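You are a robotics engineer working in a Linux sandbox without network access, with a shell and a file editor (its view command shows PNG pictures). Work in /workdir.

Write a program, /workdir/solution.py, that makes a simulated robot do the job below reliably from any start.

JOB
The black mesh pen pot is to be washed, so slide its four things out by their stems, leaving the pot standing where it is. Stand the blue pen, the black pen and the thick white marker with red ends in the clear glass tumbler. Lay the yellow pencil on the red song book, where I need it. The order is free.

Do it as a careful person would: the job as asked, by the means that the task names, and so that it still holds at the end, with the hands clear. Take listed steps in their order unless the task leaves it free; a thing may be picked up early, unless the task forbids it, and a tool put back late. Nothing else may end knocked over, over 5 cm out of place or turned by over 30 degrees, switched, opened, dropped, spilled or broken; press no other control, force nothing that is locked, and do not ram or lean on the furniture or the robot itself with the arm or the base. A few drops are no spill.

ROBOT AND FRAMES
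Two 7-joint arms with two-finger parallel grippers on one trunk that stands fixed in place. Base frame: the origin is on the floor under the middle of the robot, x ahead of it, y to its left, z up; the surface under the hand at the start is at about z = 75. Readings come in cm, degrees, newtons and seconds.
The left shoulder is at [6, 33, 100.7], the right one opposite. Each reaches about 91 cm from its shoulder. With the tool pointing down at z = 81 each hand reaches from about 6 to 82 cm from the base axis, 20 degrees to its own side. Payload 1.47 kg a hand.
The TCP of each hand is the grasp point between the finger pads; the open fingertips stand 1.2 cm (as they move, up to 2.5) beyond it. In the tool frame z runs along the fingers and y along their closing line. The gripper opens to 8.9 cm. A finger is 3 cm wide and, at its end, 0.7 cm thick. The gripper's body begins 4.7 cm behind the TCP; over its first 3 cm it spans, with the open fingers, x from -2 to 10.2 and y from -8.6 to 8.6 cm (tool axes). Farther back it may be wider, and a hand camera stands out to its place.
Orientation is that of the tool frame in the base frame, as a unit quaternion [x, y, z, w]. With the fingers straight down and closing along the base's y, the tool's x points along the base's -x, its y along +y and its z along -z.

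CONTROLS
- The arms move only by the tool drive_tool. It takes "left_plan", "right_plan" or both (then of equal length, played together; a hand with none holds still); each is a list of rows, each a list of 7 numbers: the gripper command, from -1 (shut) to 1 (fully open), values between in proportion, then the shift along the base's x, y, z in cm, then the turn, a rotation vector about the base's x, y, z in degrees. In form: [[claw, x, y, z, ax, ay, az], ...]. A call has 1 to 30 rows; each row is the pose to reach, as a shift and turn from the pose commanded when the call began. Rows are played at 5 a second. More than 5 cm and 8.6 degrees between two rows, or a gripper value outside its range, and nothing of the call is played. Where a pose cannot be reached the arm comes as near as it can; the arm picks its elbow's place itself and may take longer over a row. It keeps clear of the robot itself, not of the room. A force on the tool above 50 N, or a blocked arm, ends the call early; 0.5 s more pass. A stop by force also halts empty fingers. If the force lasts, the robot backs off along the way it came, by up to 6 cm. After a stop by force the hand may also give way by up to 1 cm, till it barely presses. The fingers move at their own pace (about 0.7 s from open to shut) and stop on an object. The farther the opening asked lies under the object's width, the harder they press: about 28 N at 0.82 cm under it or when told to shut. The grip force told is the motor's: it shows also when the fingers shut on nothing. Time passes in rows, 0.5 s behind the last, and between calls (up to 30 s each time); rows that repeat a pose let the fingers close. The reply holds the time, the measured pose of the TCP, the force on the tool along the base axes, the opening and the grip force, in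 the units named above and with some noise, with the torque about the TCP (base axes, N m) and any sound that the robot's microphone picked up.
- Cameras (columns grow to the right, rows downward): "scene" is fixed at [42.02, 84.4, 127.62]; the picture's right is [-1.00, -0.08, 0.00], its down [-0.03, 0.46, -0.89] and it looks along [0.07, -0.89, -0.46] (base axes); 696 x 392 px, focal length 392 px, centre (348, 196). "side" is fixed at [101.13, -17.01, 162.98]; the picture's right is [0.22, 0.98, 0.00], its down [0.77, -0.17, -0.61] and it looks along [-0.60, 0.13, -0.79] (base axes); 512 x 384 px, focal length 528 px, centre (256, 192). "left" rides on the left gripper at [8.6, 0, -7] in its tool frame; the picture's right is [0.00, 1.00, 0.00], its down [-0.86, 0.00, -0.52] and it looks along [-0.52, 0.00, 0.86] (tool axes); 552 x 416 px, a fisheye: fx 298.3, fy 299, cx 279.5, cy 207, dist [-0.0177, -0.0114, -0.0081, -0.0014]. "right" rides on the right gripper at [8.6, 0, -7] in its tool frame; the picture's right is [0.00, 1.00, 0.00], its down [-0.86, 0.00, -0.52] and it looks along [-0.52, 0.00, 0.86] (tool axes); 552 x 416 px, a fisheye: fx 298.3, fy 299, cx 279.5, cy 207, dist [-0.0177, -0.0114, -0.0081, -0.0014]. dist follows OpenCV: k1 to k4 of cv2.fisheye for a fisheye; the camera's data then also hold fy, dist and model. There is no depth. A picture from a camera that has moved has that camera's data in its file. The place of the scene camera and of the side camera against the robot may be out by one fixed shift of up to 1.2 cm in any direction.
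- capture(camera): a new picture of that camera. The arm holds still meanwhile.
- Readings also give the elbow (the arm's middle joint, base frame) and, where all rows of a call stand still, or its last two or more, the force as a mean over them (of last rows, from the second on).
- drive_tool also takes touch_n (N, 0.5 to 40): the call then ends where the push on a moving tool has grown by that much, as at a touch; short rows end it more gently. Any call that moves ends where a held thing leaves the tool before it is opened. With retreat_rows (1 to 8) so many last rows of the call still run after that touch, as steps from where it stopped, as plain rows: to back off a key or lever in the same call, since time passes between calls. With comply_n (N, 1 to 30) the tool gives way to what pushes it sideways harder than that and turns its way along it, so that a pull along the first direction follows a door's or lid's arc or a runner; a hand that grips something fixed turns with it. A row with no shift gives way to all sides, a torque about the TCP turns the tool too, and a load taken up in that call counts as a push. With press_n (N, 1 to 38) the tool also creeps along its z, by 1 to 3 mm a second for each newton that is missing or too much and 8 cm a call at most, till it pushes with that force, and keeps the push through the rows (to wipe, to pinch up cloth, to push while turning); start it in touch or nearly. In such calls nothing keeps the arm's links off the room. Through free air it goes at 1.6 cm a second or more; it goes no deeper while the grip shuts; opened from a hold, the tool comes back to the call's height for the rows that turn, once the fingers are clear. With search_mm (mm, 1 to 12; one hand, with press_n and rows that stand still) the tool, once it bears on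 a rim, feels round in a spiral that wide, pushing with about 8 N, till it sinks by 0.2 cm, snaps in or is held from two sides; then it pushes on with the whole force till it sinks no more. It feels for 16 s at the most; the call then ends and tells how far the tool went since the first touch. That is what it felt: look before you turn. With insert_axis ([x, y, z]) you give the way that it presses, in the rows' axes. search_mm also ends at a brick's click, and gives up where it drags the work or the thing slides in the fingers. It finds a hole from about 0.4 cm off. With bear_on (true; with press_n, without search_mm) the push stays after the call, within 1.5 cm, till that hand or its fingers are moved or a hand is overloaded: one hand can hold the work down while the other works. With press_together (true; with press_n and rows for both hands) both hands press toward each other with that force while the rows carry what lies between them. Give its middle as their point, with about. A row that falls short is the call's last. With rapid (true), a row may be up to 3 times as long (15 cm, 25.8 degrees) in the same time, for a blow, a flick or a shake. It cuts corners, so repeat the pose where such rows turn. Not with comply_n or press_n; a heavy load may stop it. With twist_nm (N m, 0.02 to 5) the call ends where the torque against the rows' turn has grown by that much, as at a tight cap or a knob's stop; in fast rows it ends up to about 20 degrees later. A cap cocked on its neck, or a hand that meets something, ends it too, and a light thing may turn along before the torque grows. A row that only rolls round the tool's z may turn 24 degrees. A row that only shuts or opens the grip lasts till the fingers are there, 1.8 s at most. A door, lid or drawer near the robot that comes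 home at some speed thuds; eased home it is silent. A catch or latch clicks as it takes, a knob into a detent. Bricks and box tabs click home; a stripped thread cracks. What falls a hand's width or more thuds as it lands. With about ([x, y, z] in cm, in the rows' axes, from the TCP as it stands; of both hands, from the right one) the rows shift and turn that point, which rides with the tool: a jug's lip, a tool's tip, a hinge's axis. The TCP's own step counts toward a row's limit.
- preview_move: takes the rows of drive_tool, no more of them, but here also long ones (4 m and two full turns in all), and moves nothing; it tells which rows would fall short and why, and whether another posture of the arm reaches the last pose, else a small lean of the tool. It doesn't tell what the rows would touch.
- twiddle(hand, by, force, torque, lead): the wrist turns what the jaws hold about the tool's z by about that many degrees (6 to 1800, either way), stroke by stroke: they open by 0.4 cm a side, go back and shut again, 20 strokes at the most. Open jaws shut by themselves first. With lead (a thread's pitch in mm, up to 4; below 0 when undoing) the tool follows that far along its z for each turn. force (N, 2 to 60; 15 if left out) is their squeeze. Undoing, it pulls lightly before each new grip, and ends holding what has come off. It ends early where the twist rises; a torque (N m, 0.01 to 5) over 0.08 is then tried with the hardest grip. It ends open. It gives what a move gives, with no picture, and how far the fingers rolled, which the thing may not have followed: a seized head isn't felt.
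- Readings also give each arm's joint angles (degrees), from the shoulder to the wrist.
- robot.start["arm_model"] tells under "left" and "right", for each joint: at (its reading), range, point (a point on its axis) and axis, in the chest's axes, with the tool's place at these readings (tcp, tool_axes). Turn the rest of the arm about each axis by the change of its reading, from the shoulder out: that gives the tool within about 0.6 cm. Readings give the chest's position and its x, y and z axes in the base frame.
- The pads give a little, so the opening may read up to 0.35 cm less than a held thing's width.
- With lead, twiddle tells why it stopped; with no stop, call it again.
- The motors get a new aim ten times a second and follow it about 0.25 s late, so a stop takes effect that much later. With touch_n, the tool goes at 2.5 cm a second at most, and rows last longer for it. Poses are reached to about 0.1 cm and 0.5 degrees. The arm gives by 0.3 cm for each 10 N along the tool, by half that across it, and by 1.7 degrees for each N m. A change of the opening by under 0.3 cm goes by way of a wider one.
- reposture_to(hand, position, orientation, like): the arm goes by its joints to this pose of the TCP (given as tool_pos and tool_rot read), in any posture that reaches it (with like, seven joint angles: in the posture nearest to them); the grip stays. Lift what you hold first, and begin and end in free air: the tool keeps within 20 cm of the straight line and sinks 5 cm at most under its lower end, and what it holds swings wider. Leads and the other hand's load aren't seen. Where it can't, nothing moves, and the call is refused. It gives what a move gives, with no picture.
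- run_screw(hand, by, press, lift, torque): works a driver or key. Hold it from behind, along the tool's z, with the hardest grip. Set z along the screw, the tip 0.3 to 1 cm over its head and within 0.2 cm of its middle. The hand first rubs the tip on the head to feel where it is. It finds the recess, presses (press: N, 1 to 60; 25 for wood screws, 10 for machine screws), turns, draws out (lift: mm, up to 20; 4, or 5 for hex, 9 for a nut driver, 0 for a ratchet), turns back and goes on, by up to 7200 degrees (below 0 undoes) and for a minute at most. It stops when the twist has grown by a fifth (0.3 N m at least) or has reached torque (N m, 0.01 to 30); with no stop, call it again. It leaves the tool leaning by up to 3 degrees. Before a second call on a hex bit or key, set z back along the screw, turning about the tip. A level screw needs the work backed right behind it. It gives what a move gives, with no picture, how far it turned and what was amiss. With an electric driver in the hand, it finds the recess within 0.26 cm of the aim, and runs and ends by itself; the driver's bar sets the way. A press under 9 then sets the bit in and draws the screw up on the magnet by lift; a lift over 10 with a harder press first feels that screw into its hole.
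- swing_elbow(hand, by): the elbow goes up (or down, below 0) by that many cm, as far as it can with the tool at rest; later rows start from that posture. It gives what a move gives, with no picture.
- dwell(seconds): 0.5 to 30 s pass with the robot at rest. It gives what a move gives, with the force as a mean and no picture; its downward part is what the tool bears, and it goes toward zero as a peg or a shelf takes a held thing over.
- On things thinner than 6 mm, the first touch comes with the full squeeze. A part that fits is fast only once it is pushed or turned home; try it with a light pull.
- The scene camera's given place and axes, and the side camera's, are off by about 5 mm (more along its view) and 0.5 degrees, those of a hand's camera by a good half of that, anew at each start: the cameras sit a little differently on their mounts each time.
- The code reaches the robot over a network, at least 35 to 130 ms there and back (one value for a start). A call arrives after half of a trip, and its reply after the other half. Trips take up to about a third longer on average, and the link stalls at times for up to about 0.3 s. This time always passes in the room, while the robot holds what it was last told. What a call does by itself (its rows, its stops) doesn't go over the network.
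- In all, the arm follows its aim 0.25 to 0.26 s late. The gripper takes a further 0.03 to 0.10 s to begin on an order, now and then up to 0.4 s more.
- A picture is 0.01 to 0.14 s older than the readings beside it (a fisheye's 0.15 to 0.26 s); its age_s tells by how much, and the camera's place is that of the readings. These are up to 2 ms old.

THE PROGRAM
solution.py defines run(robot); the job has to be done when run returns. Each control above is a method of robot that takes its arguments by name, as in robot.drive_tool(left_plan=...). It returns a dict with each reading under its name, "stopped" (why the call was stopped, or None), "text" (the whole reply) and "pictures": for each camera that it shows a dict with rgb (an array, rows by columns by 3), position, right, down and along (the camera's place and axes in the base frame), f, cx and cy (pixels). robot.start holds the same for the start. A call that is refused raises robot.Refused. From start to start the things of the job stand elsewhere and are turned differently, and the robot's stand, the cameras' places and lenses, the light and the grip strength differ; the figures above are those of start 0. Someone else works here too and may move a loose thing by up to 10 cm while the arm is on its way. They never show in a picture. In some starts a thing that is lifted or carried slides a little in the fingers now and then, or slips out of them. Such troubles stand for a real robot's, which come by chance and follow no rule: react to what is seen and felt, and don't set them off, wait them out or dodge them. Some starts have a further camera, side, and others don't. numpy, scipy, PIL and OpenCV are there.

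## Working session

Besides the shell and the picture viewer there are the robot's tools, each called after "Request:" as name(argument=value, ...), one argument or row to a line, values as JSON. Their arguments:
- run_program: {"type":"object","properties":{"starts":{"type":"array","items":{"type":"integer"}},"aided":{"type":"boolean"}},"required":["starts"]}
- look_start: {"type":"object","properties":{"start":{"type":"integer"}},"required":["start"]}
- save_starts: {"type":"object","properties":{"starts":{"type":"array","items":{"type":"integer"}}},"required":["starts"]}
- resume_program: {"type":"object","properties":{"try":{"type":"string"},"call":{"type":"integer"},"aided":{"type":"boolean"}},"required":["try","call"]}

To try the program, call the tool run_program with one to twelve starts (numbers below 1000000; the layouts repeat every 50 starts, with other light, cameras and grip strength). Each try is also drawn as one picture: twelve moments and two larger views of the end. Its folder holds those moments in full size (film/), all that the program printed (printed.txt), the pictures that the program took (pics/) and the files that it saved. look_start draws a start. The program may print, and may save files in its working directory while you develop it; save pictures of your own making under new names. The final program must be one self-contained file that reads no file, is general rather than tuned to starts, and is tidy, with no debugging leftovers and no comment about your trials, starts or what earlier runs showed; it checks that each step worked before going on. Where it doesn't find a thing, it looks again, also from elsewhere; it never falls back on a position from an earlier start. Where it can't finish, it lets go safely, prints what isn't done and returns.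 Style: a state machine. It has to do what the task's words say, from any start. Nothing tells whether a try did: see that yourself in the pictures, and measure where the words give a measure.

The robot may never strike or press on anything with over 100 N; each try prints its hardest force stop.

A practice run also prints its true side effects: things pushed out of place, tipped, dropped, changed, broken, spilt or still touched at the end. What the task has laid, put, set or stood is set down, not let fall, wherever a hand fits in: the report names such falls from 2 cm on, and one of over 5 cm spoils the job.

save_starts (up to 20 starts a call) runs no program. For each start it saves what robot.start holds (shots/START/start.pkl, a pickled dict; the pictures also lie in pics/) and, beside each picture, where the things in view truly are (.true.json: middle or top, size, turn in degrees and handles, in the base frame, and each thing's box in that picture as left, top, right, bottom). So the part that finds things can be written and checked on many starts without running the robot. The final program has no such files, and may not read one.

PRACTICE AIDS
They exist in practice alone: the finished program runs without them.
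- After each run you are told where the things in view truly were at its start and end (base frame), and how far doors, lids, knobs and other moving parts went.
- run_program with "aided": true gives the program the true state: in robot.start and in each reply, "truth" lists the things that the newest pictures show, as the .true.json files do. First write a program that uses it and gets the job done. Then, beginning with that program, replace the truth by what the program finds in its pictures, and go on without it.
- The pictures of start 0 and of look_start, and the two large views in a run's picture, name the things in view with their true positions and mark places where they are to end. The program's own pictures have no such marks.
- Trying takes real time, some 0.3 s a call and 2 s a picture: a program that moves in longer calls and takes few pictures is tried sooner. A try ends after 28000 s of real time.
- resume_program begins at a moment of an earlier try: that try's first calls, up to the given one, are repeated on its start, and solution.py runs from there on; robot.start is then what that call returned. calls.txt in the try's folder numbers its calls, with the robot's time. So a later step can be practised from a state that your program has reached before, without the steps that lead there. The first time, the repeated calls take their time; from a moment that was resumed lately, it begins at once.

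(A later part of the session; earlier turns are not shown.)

```bash
cd /workdir && ls runs/006_start0 && cat runs/006_start0/trace.txt
```

```text
calls.txt
film
film.png
log.pkl
pics
printed.txt
solution.py
trace.txt
[  0.0   0] ## SURVEY None
[  0.0   0]    route 11 rise 0 0 room 31.4 needed 2.0 [ 36.  38. 110.] [  -9.  -33.    0.  125.    0.   88. -144.]
[  2.8   1]    route 15 rise 0 0 room 33.8 needed 2.0 [ 36. -38. 110.] [  -9.  -33.    0.  125.    0.   88. -144.]
[  7.9   3]    elbow [  56.9  -50.9  -38.8  123.2  -29.4   99.  -110. ] [   7.7  -34.2  -12.   125.3   -6.6   88.4 -137.2]
[  7.9   3]    route 8 rise 0 0 room 29.6 needed 2.0 [ 46.69  30.78 106.17] [  -1.   -5.    0.  105.    7.   91. -150.]
[ 10.1   5] TRUE song book None -> [48.2, 27.4, 75.7] -52.0
[ 10.1   5] TRUE tumbler None -> [56.1, -29.0, 79.6] 59.0
[ 10.1   5] TRUE pen pot None -> [60.0, 5.0, 79.9] -90.0
[ 10.1   5] mount left 1 [0. 0. 0. 0. 0. 0.]
[ 10.1   5]    route 12 rise 0 0 room 29.6 needed 2.0 [ 45.8    9.63 106.17] [  27.    6.    0.   93.    7.   93. -150.]
[ 13.1   7] mount left 2 [0. 0. 0. 0. 0. 0.]
[ 13.1   7]    route 17 rise 0 0 room 29.8 needed 2.0 [ 36.  38. 110.] [  -9.  -33.    0.  125.    0.   88. -144.]
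[ 18.8   9]    elbow [  32.4  -39.2  -27.3  124.5  -16.6   91.6 -124.8] [  11.3  -34.5  -14.1  125.1   -7.7   88.9 -135.2]
[ 18.8   9]    route 8 rise 0 0 room 29.7 needed 2.0 [ 46.69 -30.78 106.17] [  -1.   -5.    0.  105.    7.   91. -150.]
[ 21.0  11] mount right 1 [0. 0. 0. 0. 0. 0.]
[ 21.0  11]    route 12 rise 0 0 room 29.5 needed 2.0 [ 45.8   -9.63 106.17] [  27.    6.    0.   93.    7.   93. -150.]
[ 24.0  13] mount right 2 [0. 0. 0. 0. 0. 0.]
[ 24.0  13] cup pot 4 [59.5  5. ] score 0.37 floor 0.77 around 0.14 wood 0.75 second 0.29
[ 24.0  13] cup tumbler 4 [ 55.62 -29.  ] score 0.37 floor 0.01 around 0.06 wood 0.95 second 0.27
[ 24.0  13] book 4 Book(centre=array([48., 27.]), yaw=36) score 0.83
[ 24.0  13] clutter 234 [[52.0, -60.0], [68.0, 44.0], [70.0, 44.0], [72.0, 40.0], [72.0, 56.0], [74.0, 44.0], [74.0, 60.0], [76.0, 46.0], [78.0, 42.0], [80.0, 38.0], [80.0, 54.0], [82.0, 40.0], [82.0, 56.0], [84.0, 40.0], [84.0, 56.0]]
[ 24.0  13] ## CHOOSE None
[ 24.0  13] ## LOCATE marker
[ 24.0  13]    route 12 rise 0 0 room 12.8 needed 2.0 [53.85  8.21 98.26] [  44.   30.    0.   74.   -9.   73. -104.]
[ 28.2  15]    route 9 rise 0 0 room 12.8 needed 2.0 [53.18  3.49 98.26] [  39.   18.    0.   94.   -4.   60. -152.]
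[ 30.6  17]    route 52 rise 0 0 room 12.6 needed 2.0 [56.29 -0.65 98.26] [ 31.  18.   0.  93.   5.  61. 149.]
[ 42.2  20]    route 10 rise 0 0 room 12.8 needed 2.0 [61.44 -1.2  98.26] [27. 33.  0. 69.  9. 76. 97.]
[ 44.9  22] mount right 6 [ 0.03  0.06  0.09 -0.26  0.23  0.3 ]
[ 44.9  22] cup pot 1 [60.    4.62] score 0.38 floor 0.77 around 0.32 wood 0.69 second 0.17
[ 44.9  22] cup pot 4 [59.75  4.88] score 0.38 floor 0.82 around 0.27 wood 0.74 second 0.11
[ 44.9  22] rod in pot marker score 0.76 mid [60.12  6.6  82.22] axis [-0.02  0.   -1.  ] ERR [-0.08  0.    0.12] true z [75.4, 88.9] yaw 17.0 tilt 90
[ 44.9  22] rod in pot blue pen score 0.53 mid [59.86  2.32 82.53] axis [-0.    0.12 -0.99] ERR [-0.04  0.12  0.03] true z [75.3, 89.6] yaw 92.0 tilt 97
[ 44.9  22] rod in pot black pen score 0.18 mid [62.48  6.9  82.45] axis [-0.05  0.04 -1.  ] ERR [-0.02  0.6  -0.05] true z [75.3, 89.6] yaw -154.0 tilt 91
[ 44.9  22] rod in pot pencil score 0.64 mid [62.62  3.49 83.75] axis [-0.1   0.07 -0.99] ERR [-0.18  0.09 -0.15] true z [75.3, 92.5] yaw 151.0 tilt 96
[ 44.9  22] ## GRASP marker
[ 44.9  22] set down marker tumbler fit 30.56 room 2.01 foot [ 55.93 -30.14  76.  ] [-0.04  0.16 -0.99] z [-0.14  0.33 -0.93] [-8. 15.  0. 92. 18. 85. 48.]
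[ 44.9  22] grasp marker roll 165 slant 12 dist 1.0 across -0.6 depth 1.00 room 0.94 [59.43  6.59 88.83] [ 0.19  0.   -0.98] [  39.   31.    0.   80.   -8.   60. -136.] [ 0.18 -0.05 11.43]
[ 48.9  23]    elbow [ 43.2  35.9 -26.   68.1  24.4  79.2  89.4] [32.6 33.8 -9.  68.7 14.3 77.  94.4]
[ 48.9  23]    route 40 rise 0 0 room 2.5 needed 2.0 [58.27  6.58 94.72] [  39.   31.    0.   80.   -8.   60. -136.]
[ 58.0  26]    ready score 0.82
[ 58.0  26] cup pot 1 [59.62  5.12] score 0.41 floor 0.78 around 0.17 wood 0.59 second 0.22
[ 63.2  28]    shut 1.68 [-0.05 -0.05 -0.  ]
[ 63.2  28] ## DRAW_OUT marker
[ 66.0  30]    held slide 0.1 score 0.68 at0 0.67 w 1.68
[ 66.0  30]    held marker score 0.76 mid [60.22  6.61 93.61] axis [-0.02  0.01 -1.  ] ERR [-0.08 -0.09  0.11] true z [86.8, 100.3] yaw 25.0 tilt 90
[ 66.0  30] ## CARRY marker
[ 66.0  30] set down marker tumbler fit 30.56 room 2.00 foot [ 55.93 -30.14  76.  ] [-0.04  0.16 -0.99] z [-0.19  0.3  -0.93] [-7. 18.  0. 88. 16. 88. 35.]
[ 66.0  30]    route 30 rise 7 0 room 2.1 needed 1.0 [ 57.09 -32.85 100.25] [-7. 18.  0. 88. 16. 88. 35.]
[ 81.2  34]    held slide -0.2 score 0.35 at0 0.33 w 1.68
[ 81.2  34]    held marker score 0.76 mid [ 56.34 -31.2   93.83] axis [-0.04  0.16 -0.99] ERR [ 0.14 -0.    0.03] true z [86.9, 100.7] yaw 107.0 tilt 97
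[ 81.2  34] cup tumbler 1 [ 55.88 -29.12] score 0.41 floor 0.01 around 0.00 wood 0.89 second 0.12
[ 81.2  34] ## SET_DOWN marker
[ 88.5  36]    says ["stopped in row 10 (right hand): the force on the tool changed by as much as was asked; the commanded pose now lies on the row's line, as far along as the tool got"]
[ 88.5  36]    drive ended stopped in row 10 (right hand): the force on the tool changed by as much as was asked; the commanded pose now lies on the row's line, as far along as the tool got [ 57.32 -32.98  89.35] goal [ 57.34 -32.97  87.55] [-2.7 22.8 -5.1 98.8 19.  73.7 29.1]
[ 88.5  36]    set stopped in row 10 (right hand): the force on the tool changed by as much as was asked; the commanded pose now lies on the row's line, as far along as the tool got [-0.02 -0.01  0.3 ] w 1.68
[ 88.5  36] ## RELEASE marker
[ 92.5  39] ## VERIFY marker
[ 92.5  39]    route 11 rise 0 0 room 7.4 needed 2.0 [ 54.35 -35.44  97.76] [ -7.   1.   0. 114.  10.  64.  93.]
[ 95.3  41]    route 10 rise 0 0 room 7.2 needed 2.0 [ 50.21 -32.32  97.76] [ -1. -11.   0. 129.   6.  54. 147.]
[ 97.9  43]    route 51 rise 0 0 room 7.3 needed 2.0 [ 49.68 -27.17  97.76] [   9.  -12.    0.  130.   -5.   54. -150.]
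[109.5  46]    route 10 rise 0 0 room 9.2 needed 2.0 [ 52.68 -23.46  97.76] [  15.   -1.    0.  117.  -10.   62. -100.]
[112.2  48] mount right 10 [ 0.02  0.15 -0.2  -0.16  0.12  0.28]
[112.2  48] cup tumbler 1 [ 56. -29.] score 0.43 floor 0.01 around 0.01 wood 0.93 second 0.19
[112.2  48] cup tumbler 4 [ 56. -29.] score 0.49 floor 0.05 around 0.06 wood 0.93 second 0.08
[112.2  48] rod in tumbler marker score 0.85 mid [ 56.16 -31.41  83.15] axis [-0.07  0.22 -0.97] ERR [-0.14  0.19  0.25] true z [76.0, 89.8] yaw 107.0 tilt 99
[112.2  48] ## CHOOSE marker
[112.2  48] ## LOCATE blue pen
[112.2  48]    route 17 rise 0 0 room 6.1 needed 2.0 [54.11  8.11 98.26] [  44.   31.    0.   74.   -9.   73. -104.]
[117.5  50]    route 10 rise 0 0 room 8.5 needed 2.0 [53.42  3.39 98.26] [  39.   18.    0.   93.   -4.   61. -152.]
[120.2  52]    route 52 rise 0 0 room 5.7 needed 2.0 [56.52 -0.77 98.26] [ 31.  19.   0.  93.   5.  61. 149.]
[131.8  55]    route 10 rise 0 0 room 5.3 needed 2.0 [61.67 -1.34 98.26] [27. 34.  0. 69.  9. 76. 97.]
[134.4  57] mount right 14 [-0.01  0.26 -0.08 -0.14  0.25  0.08]
[134.4  57] cup pot 1 [59.88  4.88] score 0.46 floor 0.90 around 0.37 wood 0.71 second 0.20
[134.4  57] cup pot 4 [59.88  5.  ] score 0.51 floor 0.95 around 0.28 wood 0.76 second 0.12
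[134.4  57] rod in pot blue pen score 0.52 mid [59.88  2.32 82.77] axis [-0.02  0.13 -0.99] ERR [-0.02  0.12  0.27] true z [75.3, 89.6] yaw 92.0 tilt 97
[134.4  57] rod in pot black pen score 0.33 mid [62.15  6.35 82.44] axis [-0.09 -0.06 -0.99] ERR [-0.35  0.05 -0.06] true z [75.3, 89.6] yaw -154.0 tilt 91
[134.4  57] rod in pot pencil score 0.67 mid [62.62  3.53 83.9 ] axis [-0.09  0.07 -0.99] ERR [-0.18  0.13 -0.  ] true z [75.3, 92.5] yaw 151.0 tilt 96
[134.4  57] ## GRASP blue pen
[134.4  57] set down blue pen tumbler fit 1.11 room 1.61 foot [ 55.23 -27.66  76.  ] [ 0.08 -0.14 -0.99] z [ 0.08 -0.14 -0.99] [ 12.  -0.   0. 113. -10.  64.  16.]
[134.4  57] grasp blue pen roll 255 slant 0 dist 2.5 across 0.0 depth 1.00 room 0.93 [59.98  1.6  88.32] [-0.02  0.13 -0.99] [30. 32.  0. 77.  7. 68.  4.] [ 0.2  -1.45 11.17]
[138.5  58]    elbow [ 46.8  37.1 -32.4  68.1  28.6  80.2  87.8] [ 41.3  35.2 -23.3  68.5  22.9  78.6  90.6]
[138.5  58]    route 17 rise 0 0 room 2.6 needed 2.0 [60.08  0.83 94.27] [30. 32.  0. 77.  7. 68.  4.]
[142.4  60]    ready score 0.13
[142.4  60] cup pot 1 [60.  5.] score 0.37 floor 0.61 around 0.08 wood 0.68 second 0.13
[147.8  62]    shut 1.01 [-0.13 -0.1  -0.11]
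[147.8  62] ## DRAW_OUT blue pen
[150.6  64]    held slide -0.2 score 0.53 at0 0.52 w 1.01
[150.6  64]    held blue pen score 0.52 mid [60.18  0.86 93.86] axis [-0.02  0.13 -0.99] ERR [ 0.08 -0.04  0.36] true z [86.4, 100.7] yaw 94.0 tilt 97
[150.6  64] ## CARRY blue pen
[150.6  64] set down blue pen tumbler fit 1.11 room 1.50 foot [ 55.23 -27.66  76.  ] [ 0.08 -0.14 -0.99] z [ 0.08 -0.14 -0.99] [ 12.  -0.   0. 113. -10.  64.  47.]
[150.6  64]    route 15 rise 0 0 room 1.8 needed 1.6 [ 54.05 -25.78  99.6 ] [ 12.  -0.   0. 113. -10.  64.  47.]
[154.3  66]    held slide -0.3 score 0.14 at0 0.13 w 1.01
[154.3  66]    held blue pen score 0.52 mid [ 54.75 -26.6   94.44] axis [ 0.09 -0.14 -0.99] ERR [-0.05 -0.    0.34] true z [87.0, 101.2] yaw -58.0 tilt 89
[154.3  66] cup tumbler 1 [ 55.88 -28.88] score 0.41 floor 0.10 around 0.08 wood 0.85 second 0.11
[154.3  66] ## SET_DOWN blue pen
[161.3  68]    says ["stopped in row 9 (right hand): the force on the tool changed by as much as was asked; the commanded pose now lies on the row's line, as far along as the tool got"]
[161.3  68]    drive ended stopped in row 9 (right hand): the force on the tool changed by as much as was asked; the commanded pose now lies on the row's line, as far along as the tool got [ 53.9  -25.65  88.91] goal [ 53.92 -25.66  86.9 ] [ 30.1   6.7 -18.4 123.9  -9.5  47.2  48.3]
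[161.3  68]    set stopped in row 9 (right hand): the force on the tool changed by as much as was asked; the commanded pose now lies on the row's line, as far along as the tool got [-0.02  0.01  0.51] w 1.01
[161.3  68] ## RELEASE blue pen
[165.2  71] ## VERIFY blue pen
[165.2  71]    route 9 rise 0 0 room 5.7 needed 2.0 [ 54.38 -35.2   97.76] [ -6.   2.   0. 114.  10.  64.  93.]
[169.2  73]    route 11 rise 0 0 room 7.1 needed 2.0 [ 50.23 -32.1   97.76] [ -1. -11.   0. 129.   6.  54. 147.]
[172.0  75]    route 51 rise 0 0 room 6.2 needed 2.0 [ 49.67 -26.95  97.76] [  10.  -12.    0.  130.   -5.   54. -150.]
[183.4  78]    route 10 rise 0 0 room 6.4 needed 2.0 [ 52.65 -23.23  97.76] [  16.   -1.    0.  117.  -10.   62. -100.]
[186.0  80] cup tumbler 1 [ 56.12 -29.  ] score 0.43 floor 0.13 around 0.06 wood 0.92 second 0.19
[186.0  80] cup tumbler 4 [ 56.   -28.88] score 0.43 floor 0.10 around 0.09 wood 0.91 second 0.09
[186.0  80] rod in tumbler marker score 0.78 mid [ 56.09 -31.38  83.37] axis [-0.07  0.22 -0.97] ERR [-0.21  0.22  0.47] true z [76.0, 89.8] yaw 107.0 tilt 99
[186.0  80] rod in tumbler blue pen score 0.50 mid [ 54.35 -26.46  83.72] axis [ 0.1  -0.15 -0.98] ERR [-0.05  0.04  0.52] true z [76.1, 90.3] yaw -59.0 tilt 89
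[186.0  80] ## CHOOSE blue pen
[186.0  80] ## LOCATE black pen
[187.9  81]    elbow [ 61.5  -1.1 -45.8 116.9 -10.5  62.2 -99.3] [ 61.5  -1.1 -45.8 116.9 -10.5  62.2 -99.3]
[187.9  81]    route 17 rise 0 0 room 5.9 needed 2.0 [54.23  8.23 98.26] [  44.   31.    0.   73.   -9.   74. -104.]
[191.9  83]    route 10 rise 0 0 room 9.0 needed 2.0 [53.55  3.51 98.26] [  39.   18.    0.   93.   -4.   61. -152.]
[194.5  85]    route 52 rise 0 0 room 5.5 needed 2.0 [56.65 -0.64 98.26] [ 31.  19.   0.  92.   5.  61. 149.]
[206.1  88]    route 10 rise 0 0 room 5.2 needed 2.0 [61.8  -1.21 98.26] [27. 34.  0. 68.  9. 77. 97.]
[208.8  90] cup pot 1 [59.88  4.75] score 0.48 floor 0.91 around 0.36 wood 0.74 second 0.19
[208.8  90] cup pot 4 [59.88  5.  ] score 0.53 floor 0.95 around 0.24 wood 0.78 second 0.13
[208.8  90] rod in pot black pen score 0.37 mid [62.27  6.35 82.42] axis [-0.08 -0.05 -1.  ] ERR [-0.23  0.05 -0.08] true z [75.3, 89.6] yaw -154.0 tilt 91
[208.8  90] rod in pot pencil score 0.77 mid [62.63  3.5  83.91] axis [-0.1   0.07 -0.99] ERR [-0.17  0.1   0.01] true z [75.3, 92.5] yaw 151.0 tilt 96
[208.8  90] ## GRASP black pen
[208.8  90] set down black pen tumbler fit 1.11 room 1.32 foot [ 57.5  -28.47  76.  ] [-0.16 -0.04 -0.99] z [ 0.28 -0.45 -0.85] [  17.    5.    0.  112.  -36.   60. -103.]
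[208.8  90] grasp black pen roll 225 slant 36 dist 2.0 across 0.0 depth 1.00 room 0.48 [62.21  6.79 88.34] [ 0.5  -0.2  -0.85] [  46.   32.    0.   84.  -37.   56. -101.] [ 0.98  0.56 11.54]
[211.6  91]    elbow [ 57.   45.7 -55.   64.7  44.7  87.5  81.1] [ 42.1  36.7 -25.1  66.5  23.9  80.   89.9]
[211.6  91]    route 35 rise 0 0 room 2.2 needed 2.0 [59.23  7.96 93.42] [  46.   32.    0.   84.  -37.   56. -101.]
[219.8  94]    ready score 0.47
[219.8  94] cup pot 1 [59.88  5.  ] score 0.44 floor 0.96 around 0.24 wood 0.48 second 0.16
[224.8  96]    shut 1.17 [-0.03 -0.03  0.01]
[224.8  96] ## DRAW_OUT black pen
[227.5  98]    held slide 0.3 score 0.34 at0 0.33 w 1.17
[227.5  98]    held black pen score 0.37 mid [63.06  6.9  94.05] axis [-0.08 -0.05 -1.  ] ERR [-0.24  0.   -0.15] true z [87.0, 101.3] yaw -158.0 tilt 91
[227.5  98] ## CARRY black pen
[227.5  98] set down black pen tumbler fit 1.11 room 1.30 foot [ 57.5  -28.47  76.  ] [-0.16 -0.04 -0.99] z [ 0.28 -0.45 -0.85] [  17.    5.    0.  112.  -37.   60. -103.]
[227.5  98]    route 19 rise 11 0 room 5.1 needed 1.7 [ 59.14 -27.49 100.08] [  17.    5.    0.  112.  -37.   60. -103.]
[234.1 100]    held slide 3.2 score 0.45 at0 0.43 w 1.17
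[234.1 100]    held black pen score 0.37 mid [ 58.8  -28.17  94.22] axis [-0.17 -0.04 -0.99] ERR [-0.2   0.13 -0.08] true z [87.2, 101.5] yaw -169.0 tilt 94
[234.1 100] cup tumbler 1 [ 56. -29.] score 0.28 floor 0.07 around 0.06 wood 0.39 second 0.21
[234.1 100] ## SET_DOWN black pen
[241.5 102]    says ["stopped in row 11 (right hand): the force on the tool changed by as much as was asked; the commanded pose now lies on the row's line, as far along as the tool got"]
[241.5 102]    drive ended stopped in row 11 (right hand): the force on the tool changed by as much as was asked; the commanded pose now lies on the row's line, as far along as the tool got [ 59.1  -27.52  88.98] goal [ 59.14 -27.61  87.38] [ 21.4  12.9  -6.1 119.6 -43.   46.1 -92. ]
[241.5 102]    set stopped in row 11 (right hand): the force on the tool changed by as much as was asked; the commanded pose now lies on the row's line, as far along as the tool got [-0.04  0.09  0.1 ] w 1.17
[241.5 102] ## RELEASE black pen
[245.4 105] ## VERIFY black pen
[245.4 105]    route 6 rise 0 0 room 5.2 needed 2.0 [ 52.79 -23.35  97.76] [  15.   -1.    0.  117.  -10.   62. -100.]
[247.1 107]    route 10 rise 0 0 room 6.2 needed 2.0 [ 49.8  -27.05  97.76] [   9.  -11.    0.  130.   -5.   54. -150.]
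[249.8 109]    route 51 rise 0 0 room 6.0 needed 2.0 [ 50.35 -32.21  97.76] [ -1. -11.   0. 129.   6.  54. 147.]
[261.1 112]    route 10 rise 0 0 room 6.8 needed 2.0 [ 54.49 -35.32  97.76] [ -7.   2.   0. 114.  10.  64.  93.]
[263.8 114] cup tumbler 1 [ 56.   -28.75] score 0.39 floor 0.13 around 0.09 wood 0.87 second 0.26
[263.8 114] cup tumbler 4 [ 56. -29.] score 0.39 floor 0.11 around 0.12 wood 0.90 second 0.09
[263.8 114] rod in tumbler marker score 0.76 mid [ 56.06 -31.4   83.37] axis [-0.07  0.22 -0.97] ERR [-0.24  0.2   0.47] true z [76.0, 89.8] yaw 107.0 tilt 99
[263.8 114] rod in tumbler blue pen score 0.50 mid [ 54.39 -26.44  83.67] axis [ 0.09 -0.15 -0.98] ERR [-0.01  0.06  0.47] true z [76.1, 90.3] yaw -59.0 tilt 89
[263.8 114] rod in tumbler black pen score 0.49 mid [ 58.84 -28.31  83.27] axis [-0.2  -0.03 -0.98] ERR [-0.26  0.09  0.17] true z [76.0, 90.2] yaw -173.0 tilt 94
[263.8 114] ## CHOOSE black pen
[263.8 114]    route 41 rise 0 0 room 7.1 needed 2.0 [ 36. -38. 110.] [  -9.  -33.    0.  125.    0.   88. -144.]
[274.4 116] ## LOCATE pencil
[274.4 116]    route 23 rise 0 0 room 7.3 needed 2.0 [54.72  1.04 98.26] [  36.   19.    0.   90.   -9.   68. -103.]
[279.6 118]    route 10 rise 0 0 room 7.6 needed 2.0 [53.4   5.62 98.26] [  31.    8.    0.  107.   -5.   57. -152.]
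[282.2 120]    route 52 rise 0 0 room 6.8 needed 2.0 [55.91 10.15 98.26] [ 23.   9.   0. 106.   5.  58. 148.]
[293.8 123]    route 10 rise 0 0 room 7.6 needed 2.0 [60.94 11.41 98.26] [18. 22.  0. 86.  9. 71. 96.]
[296.5 125] mount left 6 [-0.07  0.06 -0.15 -0.27 -0.05 -0.22]
[296.5 125] cup pot 1 [60.12  5.25] score 0.47 floor 0.96 around 0.24 wood 0.75 second 0.15
[296.5 125] cup pot 4 [60.  5.] score 0.51 floor 0.96 around 0.17 wood 0.79 second 0.19
[296.5 125] rod in pot pencil score 0.86 mid [62.91  4.01 83.87] axis [-0.14  0.   -0.99] ERR [ 0.01  0.11 -0.03] true z [75.4, 92.5] yaw 177.0 tilt 98
[296.5 125] ## GRASP pencil
[296.5 125] set down pencil book fit 45.71 room 6.62 foot [43.19 19.88 76.78] [-0.56 -0.83 -0.04] z [-0.22 -0.32 -0.92] [  -7.   11.    0.  112.   18.   73. -138.]
[296.5 125] grasp pencil roll 150 slant 65 dist 3.5 across 0.0 depth 1.50 room 1.00 [62.53  3.33 89.71] [ 0.72  0.45 -0.53] [ 48.  26.   0. 102. -69.  64. -64.] [ 1.61 -0.01 11.55]
[296.5 125]    route 28 rise 2 0 room 2.4 needed 2.0 [58.21  0.62 92.87] [ 48.  26.   0. 102. -69.  64. -64.]
[311.0 128]    ready score 0.71
[311.0 128] cup pot 1 [72.5  18.25] score 0.18 floor 0.42 around 0.13 wood 0.81 second 0.17
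[316.2 130]    shut 0.74 [ 0.09  0.11 -0.05]
[316.2 130] ## DRAW_OUT pencil
[319.0 132]    held slide -0.7 score 0.50 at0 0.50 w 0.74
[319.0 132]    held pencil score 0.86 mid [64.62  4.26 95.35] axis [-0.14 -0.   -0.99] ERR [ 0.02  0.06 -0.05] true z [86.9, 104.0] yaw 179.0 tilt 98
[319.0 132] ## CARRY pencil
[319.0 132] set down pencil book fit 45.71 room 6.64 foot [43.19 19.88 76.78] [-0.56 -0.83 -0.04] z [-0.22 -0.32 -0.92] [  -7.   11.    0.  112.   18.   73. -138.]
[319.0 132]    route 18 rise 11 0 room 3.0 needed 1.6 [51.16 31.68 91.3 ] [  -7.   11.    0.  112.   18.   73. -138.]
[326.4 135]    held slide -0.9 score 0.61 at0 0.61 w 0.74
[326.4 135]    held pencil score 0.86 mid [48.06 27.05 89.95] axis [-0.56 -0.83 -0.04] ERR [-0.04 -0.05 -0.05] true z [89.1, 90.8] yaw -124.0 tilt 156
[326.4 135] book 1 Book(centre=array([48.5, 27.5]), yaw=36) score 0.50
[326.4 135] ## SET_DOWN pencil
[334.4 137]    says ["stopped in row 12 (left hand): the force on the tool changed by as much as was asked; the commanded pose now lies on the row's line, as far along as the tool got"]
[334.4 137]    drive ended stopped in row 12 (left hand): the force on the tool changed by as much as was asked; the commanded pose now lies on the row's line, as far along as the tool got [51.66 32.22 79.26] goal [51.66 32.18 77.8 ] [  -6.3   23.2   -0.1  116.6   20.8   57.2 -144.4]
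[334.4 137]    set stopped in row 12 (left hand): the force on the tool changed by as much as was asked; the commanded pose now lies on the row's line, as far along as the tool got [ 0.    0.04 -0.04] w 0.74
[334.4 137] ## RELEASE pencil
[338.3 140] ## VERIFY pencil
[338.3 140]    route 9 rise 0 0 room 8.2 needed 2.0 [45.85 23.32 93.66] [  12.   -9.    0.  131.    3.   58. -112.]
[340.7 142]    route 9 rise 0 0 room 14.3 needed 2.0 [43.71 26.25 93.66] [   9.  -12.    0.  135.    1.   61. -157.]
[343.1 144]    route 53 rise 0 0 room 13.9 needed 2.0 [44.32 30.15 93.66] [  5. -12.   0. 135.  -2.  60. 153.]
[354.9 147]    route 10 rise 0 0 room 13.9 needed 2.0 [47.59 32.36 93.66] [  2.  -8.   0. 130.  -4.  58. 105.]
[357.5 149] mount left 10 [-0.18 -0.09 -0.02 -0.36  0.18 -0.22]
[357.5 149] book 1 Book(centre=array([48.5, 27.5]), yaw=36) score 0.69
[357.5 149] book 4 Book(centre=array([48. , 27.5]), yaw=36) score 0.84
[357.5 149] rod in book pencil score 0.48 mid [48.65 27.47 76.46] axis [-0.56 -0.83  0.03] ERR [ 0.05 -0.13 -0.34] true z [76.3, 77.3] yaw -124.0 tilt 162
[357.5 149] ## CHOOSE pencil
[357.5 149] ## FINISH pencil
[357.5 149]    route 43 rise 0 0 room 15.7 needed 2.0 [ 36.  38. 110.] [  -9.  -33.    0.  125.    0.   88. -144.]
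[368.5 151] cpu 18.456185003
```

View /workdir/runs/006_start0/film.png

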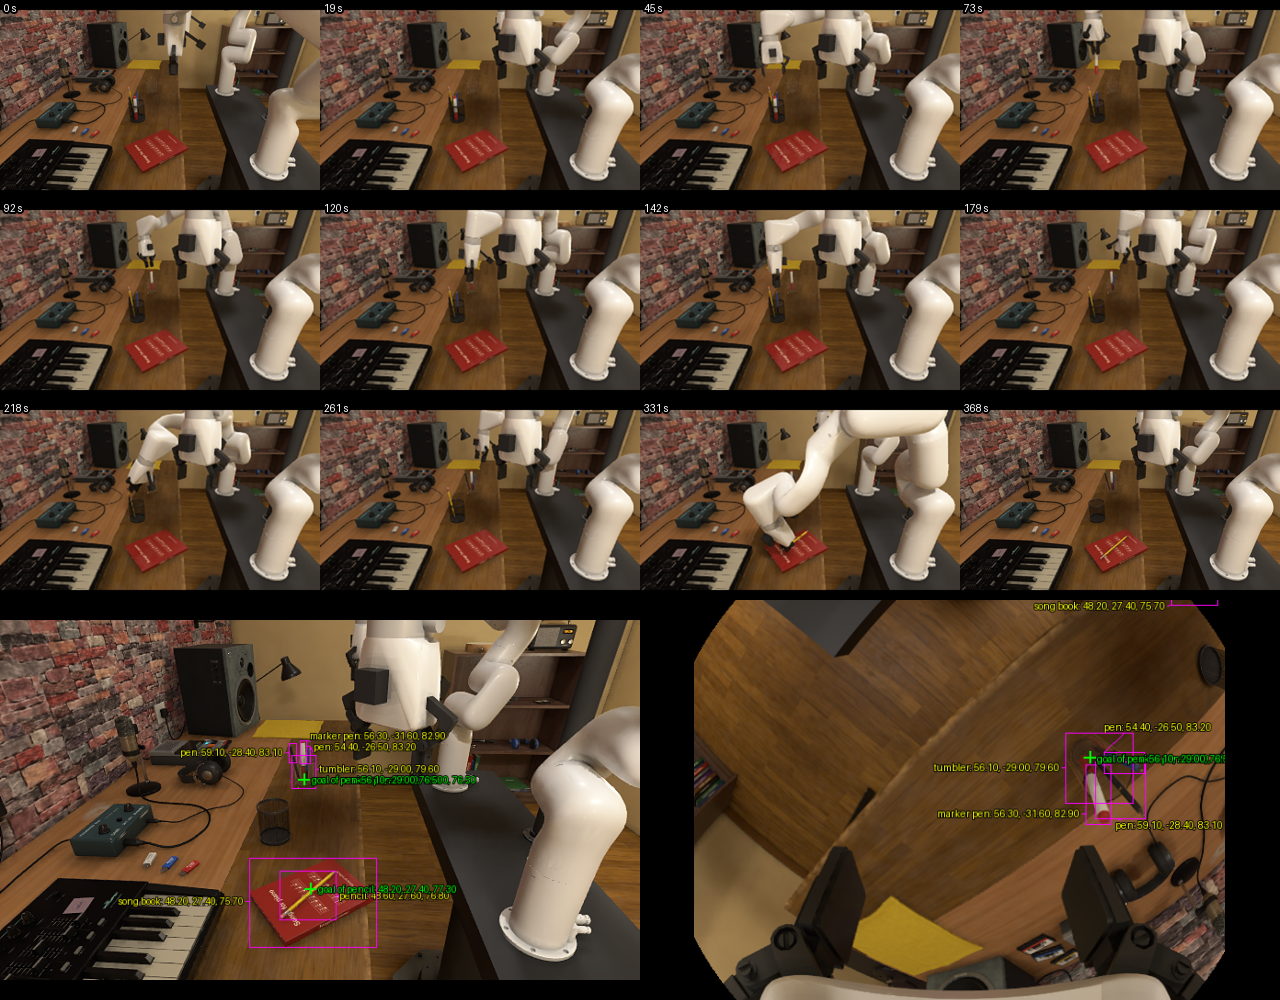

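Request:
run_program(
  starts=[1,2,3,4,5,6],
  aided=true,
)

```text
start 1: the program ran to its end; ended at 356 s after 150 calls; force stops 0; side effects: none; picture: runs/007_start1/film.png
truly, at the start (base frame, cm): pencil middle [62.8, -1.6, 83.9], turned 151.0 degrees; song book middle [50.7, 31.3, 75.7], turned -93.0 degrees; pen middle [59.9, -2.8, 82.5], turned 92.0 degrees; tumbler middle [61.6, -42.2, 79.6], turned -17.0 degrees; marker pen middle [60.2, 1.7, 82.1], turned 17.0 degrees; pen middle [62.5, 1.3, 82.5], turned -154.0 degrees; pen pot middle [60.0, 0.0, 79.9], turned -90.0 degrees; top c key middle [71.5, 31.6, 81.0], turned to -0.0 degrees (shut 0.0, open 3.0); highest b key middle [70.7, 33.7, 81.0], turned to -0.0 degrees (shut 0.0, open 3.0); highest a key middle [70.6, 36.2, 81.0], turned to -0.0 degrees (shut 0.0, open 3.0); highest g key middle [70.6, 38.7, 81.0], turned to -0.0 degrees (shut 0.0, open 3.0); highest a sharp key middle [74.1, 34.8, 82.3], turned to -0.0 degrees (shut 0.0, open 3.0)
truly, at the end (base frame, cm): pencil middle [50.5, 31.2, 76.8], turned 126.0 degrees; song book middle [50.7, 31.3, 75.7], turned -93.0 degrees; pen middle [62.2, -41.2, 81.8], turned -114.0 degrees; tumbler middle [61.6, -42.2, 79.6], turned -17.0 degrees; marker pen middle [59.6, -40.9, 83.0], turned -33.0 degrees; pen middle [64.6, -42.5, 83.2], turned 167.0 degrees
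truly, parts that move: top c key turns from 0 (shut) to 3 (open) degrees: -0 at the start, -0 to -0 on the way, -0 at the end; highest b key turns from 0 (shut) to 3 (open) degrees: -0 at the start, -0 to -0 on the way, -0 at the end; highest a key turns from 0 (shut) to 3 (open) degrees: -0 at the start, -0 to -0 on the way, -0 at the end; highest g key turns from 0 (shut) to 3 (open) degrees: -0 at the start, -0 to -0 on the way, -0 at the end; highest a sharp key turns from 0 (shut) to 3 (open) degrees: -0 at the start, -0 to -0 on the way, -0 at the end; highest f key turns from 0 (shut) to 3 (open) degrees: -0 at the start, -0 to -0 on the way, -0 at the end; highest e key turns from 0 (shut) to 3 (open) degrees: -0 at the start, -0 to -0 on the way, -0 at the end; highest g sharp key turns from 0 (shut) to 3 (open) degrees: -0 at the start, -0 to -0 on the way, -0 at the end
Done: the three pens stand in the tumbler and the pencil lies on the book.

start 2: the program ran to its end; ended at 1445 s after 715 calls; force stops 0; side effects: none; picture: runs/007_start2/film.png
truly, at the start (base frame, cm): pencil middle [62.8, -1.6, 83.9], turned 151.0 degrees; song book middle [49.6, 42.1, 75.7], turned 153.0 degrees; pen middle [59.9, -2.8, 82.5], turned 92.0 degrees; tumbler middle [51.6, -17.0, 79.6], turned -60.0 degrees; marker pen middle [60.2, 1.6, 82.1], turned 17.0 degrees; pen middle [62.5, 1.3, 82.5], turned -154.0 degrees; pen pot middle [60.0, 0.0, 79.9], turned -90.0 degrees
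truly, at the end (base frame, cm): pencil middle [49.5, 42.2, 76.8], turned -112.0 degrees; song book middle [49.6, 42.1, 75.7], turned 153.0 degrees; pen middle [50.3, -15.8, 82.2], turned -14.0 degrees; tumbler middle [51.6, -17.0, 79.6], turned -60.0 degrees; marker pen middle [52.5, -15.9, 82.3], turned -97.0 degrees; pen middle [61.2, -0.3, 81.4], turned 100.0 degrees
truly, parts that move: highest b key turns from 0 (shut) to 3 (open) degrees: -0 at the start, -0 to -0 on the way, -0 at the end; highest a key turns from 0 (shut) to 3 (open) degrees: -0 at the start, -0 to -0 on the way, -0 at the end; top c key turns from 0 (shut) to 3 (open) degrees: -0 at the start, -0 to -0 on the way, -0 at the end; highest g key turns from 0 (shut) to 3 (open) degrees: -0 at the start, -0 to -0 on the way, -0 at the end; highest f key turns from 0 (shut) to 3 (open) degrees: -0 at the start, -0 to -0 on the way, -0 at the end; highest a sharp key turns from 0 (shut) to 3 (open) degrees: -0 at the start, -0 to -0 on the way, -0 at the end; highest e key turns from 0 (shut) to 3 (open) degrees: -0 at the start, -0 to -0 on the way, -0 at the end; highest g sharp key turns from 0 (shut) to 3 (open) degrees: -0 at the start, -0 to -0 on the way, -0 at the end
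Not done: the black pen was not brought to the tumbler.

start 3: the program ran to its end; ended at 450 s after 194 calls; force stops 0; side effects: none; picture: runs/007_start3/film.png
truly, at the start (base frame, cm): pencil middle [62.8, -6.6, 83.9], turned 151.0 degrees; song book middle [46.1, 37.5, 75.7], turned -85.0 degrees; pen middle [59.9, -7.8, 82.5], turned 92.0 degrees; tumbler middle [54.4, -40.7, 79.6], turned -54.0 degrees; marker pen middle [60.2, -3.4, 82.1], turned 17.0 degrees; pen middle [62.5, -3.7, 82.5], turned -154.0 degrees; pen pot middle [60.0, -5.0, 79.9], turned -90.0 degrees
truly, at the end (base frame, cm): pencil middle [46.6, 37.2, 76.8], turned 134.0 degrees; song book middle [46.1, 37.5, 75.7], turned -85.0 degrees; pen middle [55.9, -43.2, 83.2], turned 118.0 degrees; tumbler middle [54.4, -40.7, 79.6], turned -54.0 degrees; marker pen middle [52.1, -40.3, 83.0], turned -15.0 degrees; pen middle [56.5, -38.8, 83.2], turned -139.0 degrees
truly, parts that move: highest a key turns from 0 (shut) to 3 (open) degrees: -0 at the start, -0 to -0 on the way, -0 at the end; highest b key turns from 0 (shut) to 3 (open) degrees: -0 at the start, -0 to -0 on the way, -0 at the end; highest g key turns from 0 (shut) to 3 (open) degrees: -0 at the start, -0 to -0 on the way, -0 at the end; highest f key turns from 0 (shut) to 3 (open) degrees: -0 at the start, -0 to -0 on the way, -0 at the end; highest e key turns from 0 (shut) to 3 (open) degrees: -0 at the start, -0 to -0 on the way, -0 at the end; top c key turns from 0 (shut) to 3 (open) degrees: -0 at the start, -0 to -0 on the way, -0 at the end; highest d key turns from 0 (shut) to 3 (open) degrees: -0 at the start, -0 to -0 on the way, -0 at the end; highest a sharp key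 turns from 0 (shut) to 3 (open) degrees: -0 at the start, -0 to -0 on the way, -0 at the end
Done: the three pens stand in the tumbler and the pencil lies on the book.

start 4: the program ran to its end; ended at 582 s after 252 calls; force stops 0; side effects: none; picture: runs/007_start4/film.png
truly, at the start (base frame, cm): pencil middle [62.8, -1.6, 83.9], turned 151.0 degrees; song book middle [48.9, 33.5, 75.7], turned 36.0 degrees; pen middle [59.9, -2.8, 82.5], turned 92.0 degrees; tumbler middle [47.0, -12.4, 79.6], turned 139.0 degrees; marker pen middle [60.2, 1.7, 82.1], turned 17.0 degrees; pen middle [62.5, 1.3, 82.5], turned -154.0 degrees
truly, at the end (base frame, cm): pencil middle [49.4, 32.9, 76.8], turned 128.0 degrees; song book middle [48.9, 33.5, 75.7], turned 36.0 degrees; pen middle [44.2, -11.3, 83.1], turned -14.0 degrees; tumbler middle [47.0, -12.4, 79.6], turned 139.0 degrees; marker pen middle [48.2, -10.2, 83.0], turned -128.0 degrees; pen middle [60.3, 0.7, 81.3], turned -158.0 degrees
truly, parts that move: highest b key turns from 0 (shut) to 3 (open) degrees: -0 at the start, -0 to -0 on the way, -0 at the end; highest a key turns from 0 (shut) to 3 (open) degrees: -0 at the start, -0 to -0 on the way, -0 at the end; top c key turns from 0 (shut) to 3 (open) degrees: -0 at the start, -0 to -0 on the way, -0 at the end; highest g key turns from 0 (shut) to 3 (open) degrees: -0 at the start, -0 to -0 on the way, -0 at the end; highest f key turns from 0 (shut) to 3 (open) degrees: -0 at the start, -0 to -0 on the way, -0 at the end; highest a sharp key turns from 0 (shut) to 3 (open) degrees: -0 at the start, -0 to -0 on the way, -0 at the end; highest g sharp key turns from 0 (shut) to 3 (open) degrees: -0 at the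 start, -0 to -0 on the way, -0 at the end; highest e key turns from 0 (shut) to 3 (open) degrees: -0 at the start, -0 to -0 on the way, -0 at the end
The black pen slipped out of the fingers.
The pencil slipped out of the fingers.
The pencil slipped out of the fingers.
Done: the three pens stand in the tumbler and the pencil lies on the book.

start 5: the program ran to its end; ended at 520 s after 238 calls; force stops 0; side effects: none; picture: runs/007_start5/film.png
truly, at the start (base frame, cm): pencil middle [62.8, -1.6, 83.9], turned 151.0 degrees; song book middle [48.7, 29.5, 75.7], turned 148.0 degrees; pen middle [59.9, -2.8, 82.5], turned 92.0 degrees; tumbler middle [56.5, -13.7, 79.6], turned 34.0 degrees; marker pen middle [60.2, 1.6, 82.1], turned 17.0 degrees; pen middle [62.5, 1.3, 82.5], turned -154.0 degrees; pen pot middle [60.0, 0.0, 79.9], turned -90.0 degrees
truly, at the end (base frame, cm): pencil middle [48.5, 28.9, 76.8], turned 60.0 degrees; song book middle [48.7, 29.5, 75.7], turned 148.0 degrees; pen middle [55.8, -11.0, 83.2], turned -69.0 degrees; tumbler middle [56.5, -13.7, 79.6], turned 34.0 degrees; marker pen middle [57.4, -15.9, 82.9], turned 113.0 degrees; pen middle [53.5, -13.6, 83.1], turned 7.0 degrees
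truly, parts that move: highest b key turns from 0 (shut) to 3 (open) degrees: -0 at the start, -0 to -0 on the way, -0 at the end; highest a key turns from 0 (shut) to 3 (open) degrees: -0 at the start, -0 to -0 on the way, -0 at the end; top c key turns from 0 (shut) to 3 (open) degrees: -0 at the start, -0 to -0 on the way, -0 at the end; highest g key turns from 0 (shut) to 3 (open) degrees: -0 at the start, -0 to -0 on the way, -0 at the end; highest f key turns from 0 (shut) to 3 (open) degrees: -0 at the start, -0 to -0 on the way, -0 at the end; highest a sharp key turns from 0 (shut) to 3 (open) degrees: -0 at the start, -0 to -0 on the way, -0 at the end; highest e key turns from 0 (shut) to 3 (open) degrees: -0 at the start, -0 to -0 on the way, -0 at the end; highest g sharp key turns from 0 (shut) to 3 (open) degrees: -0 at the start, -0 to -0 on the way, -0 at the end
Done: the three pens stand in the tumbler and the pencil lies on the book.

start 6: the program ran to its end; ended at 469 s after 176 calls; force stops 0; side effects: none; picture: runs/007_start6/film.png
truly, at the start (base frame, cm): pencil middle [62.8, -1.6, 83.9], turned 151.0 degrees; song book middle [46.0, 33.3, 75.7], turned -66.0 degrees; pen middle [59.9, -2.8, 82.5], turned 92.0 degrees; tumbler middle [62.5, -32.5, 79.6], turned 172.0 degrees; marker pen middle [60.2, 1.6, 82.1], turned 17.0 degrees; pen middle [62.5, 1.3, 82.5], turned -154.0 degrees; pen pot middle [60.0, 0.0, 79.9], turned -90.0 degrees
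truly, at the end (base frame, cm): pencil middle [46.0, 33.1, 76.8], turned -116.0 degrees; song book middle [46.0, 33.3, 75.7], turned -66.0 degrees; pen middle [61.6, -29.7, 83.1], turned -72.0 degrees; tumbler middle [62.5, -32.5, 79.6], turned 172.0 degrees; marker pen middle [60.7, -34.5, 82.9], turned 49.0 degrees; pen middle [65.3, -33.2, 83.1], turned 168.0 degrees
truly, parts that move: highest b key turns from 0 (shut) to 3 (open) degrees: -0 at the start, -0 to -0 on the way, -0 at the end; highest a key turns from 0 (shut) to 3 (open) degrees: -0 at the start, -0 to -0 on the way, -0 at the end; top c key turns from 0 (shut) to 3 (open) degrees: -0 at the start, -0 to -0 on the way, -0 at the end; highest g key turns from 0 (shut) to 3 (open) degrees: -0 at the start, -0 to -0 on the way, -0 at the end; highest f key turns from 0 (shut) to 3 (open) degrees: -0 at the start, -0 to -0 on the way, -0 at the end; highest a sharp key turns from 0 (shut) to 3 (open) degrees: -0 at the start, -0 to -0 on the way, -0 at the end; highest e key turns from 0 (shut) to 3 (open) degrees: -0 at the start, -0 to -0 on the way, -0 at the end; highest g sharp key turns from 0 (shut) to 3 (open) degrees: -0 at the start, -0 to -0 on the way, -0 at the end
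Done: the three pens stand in the tumbler and the pencil lies on the book.
```

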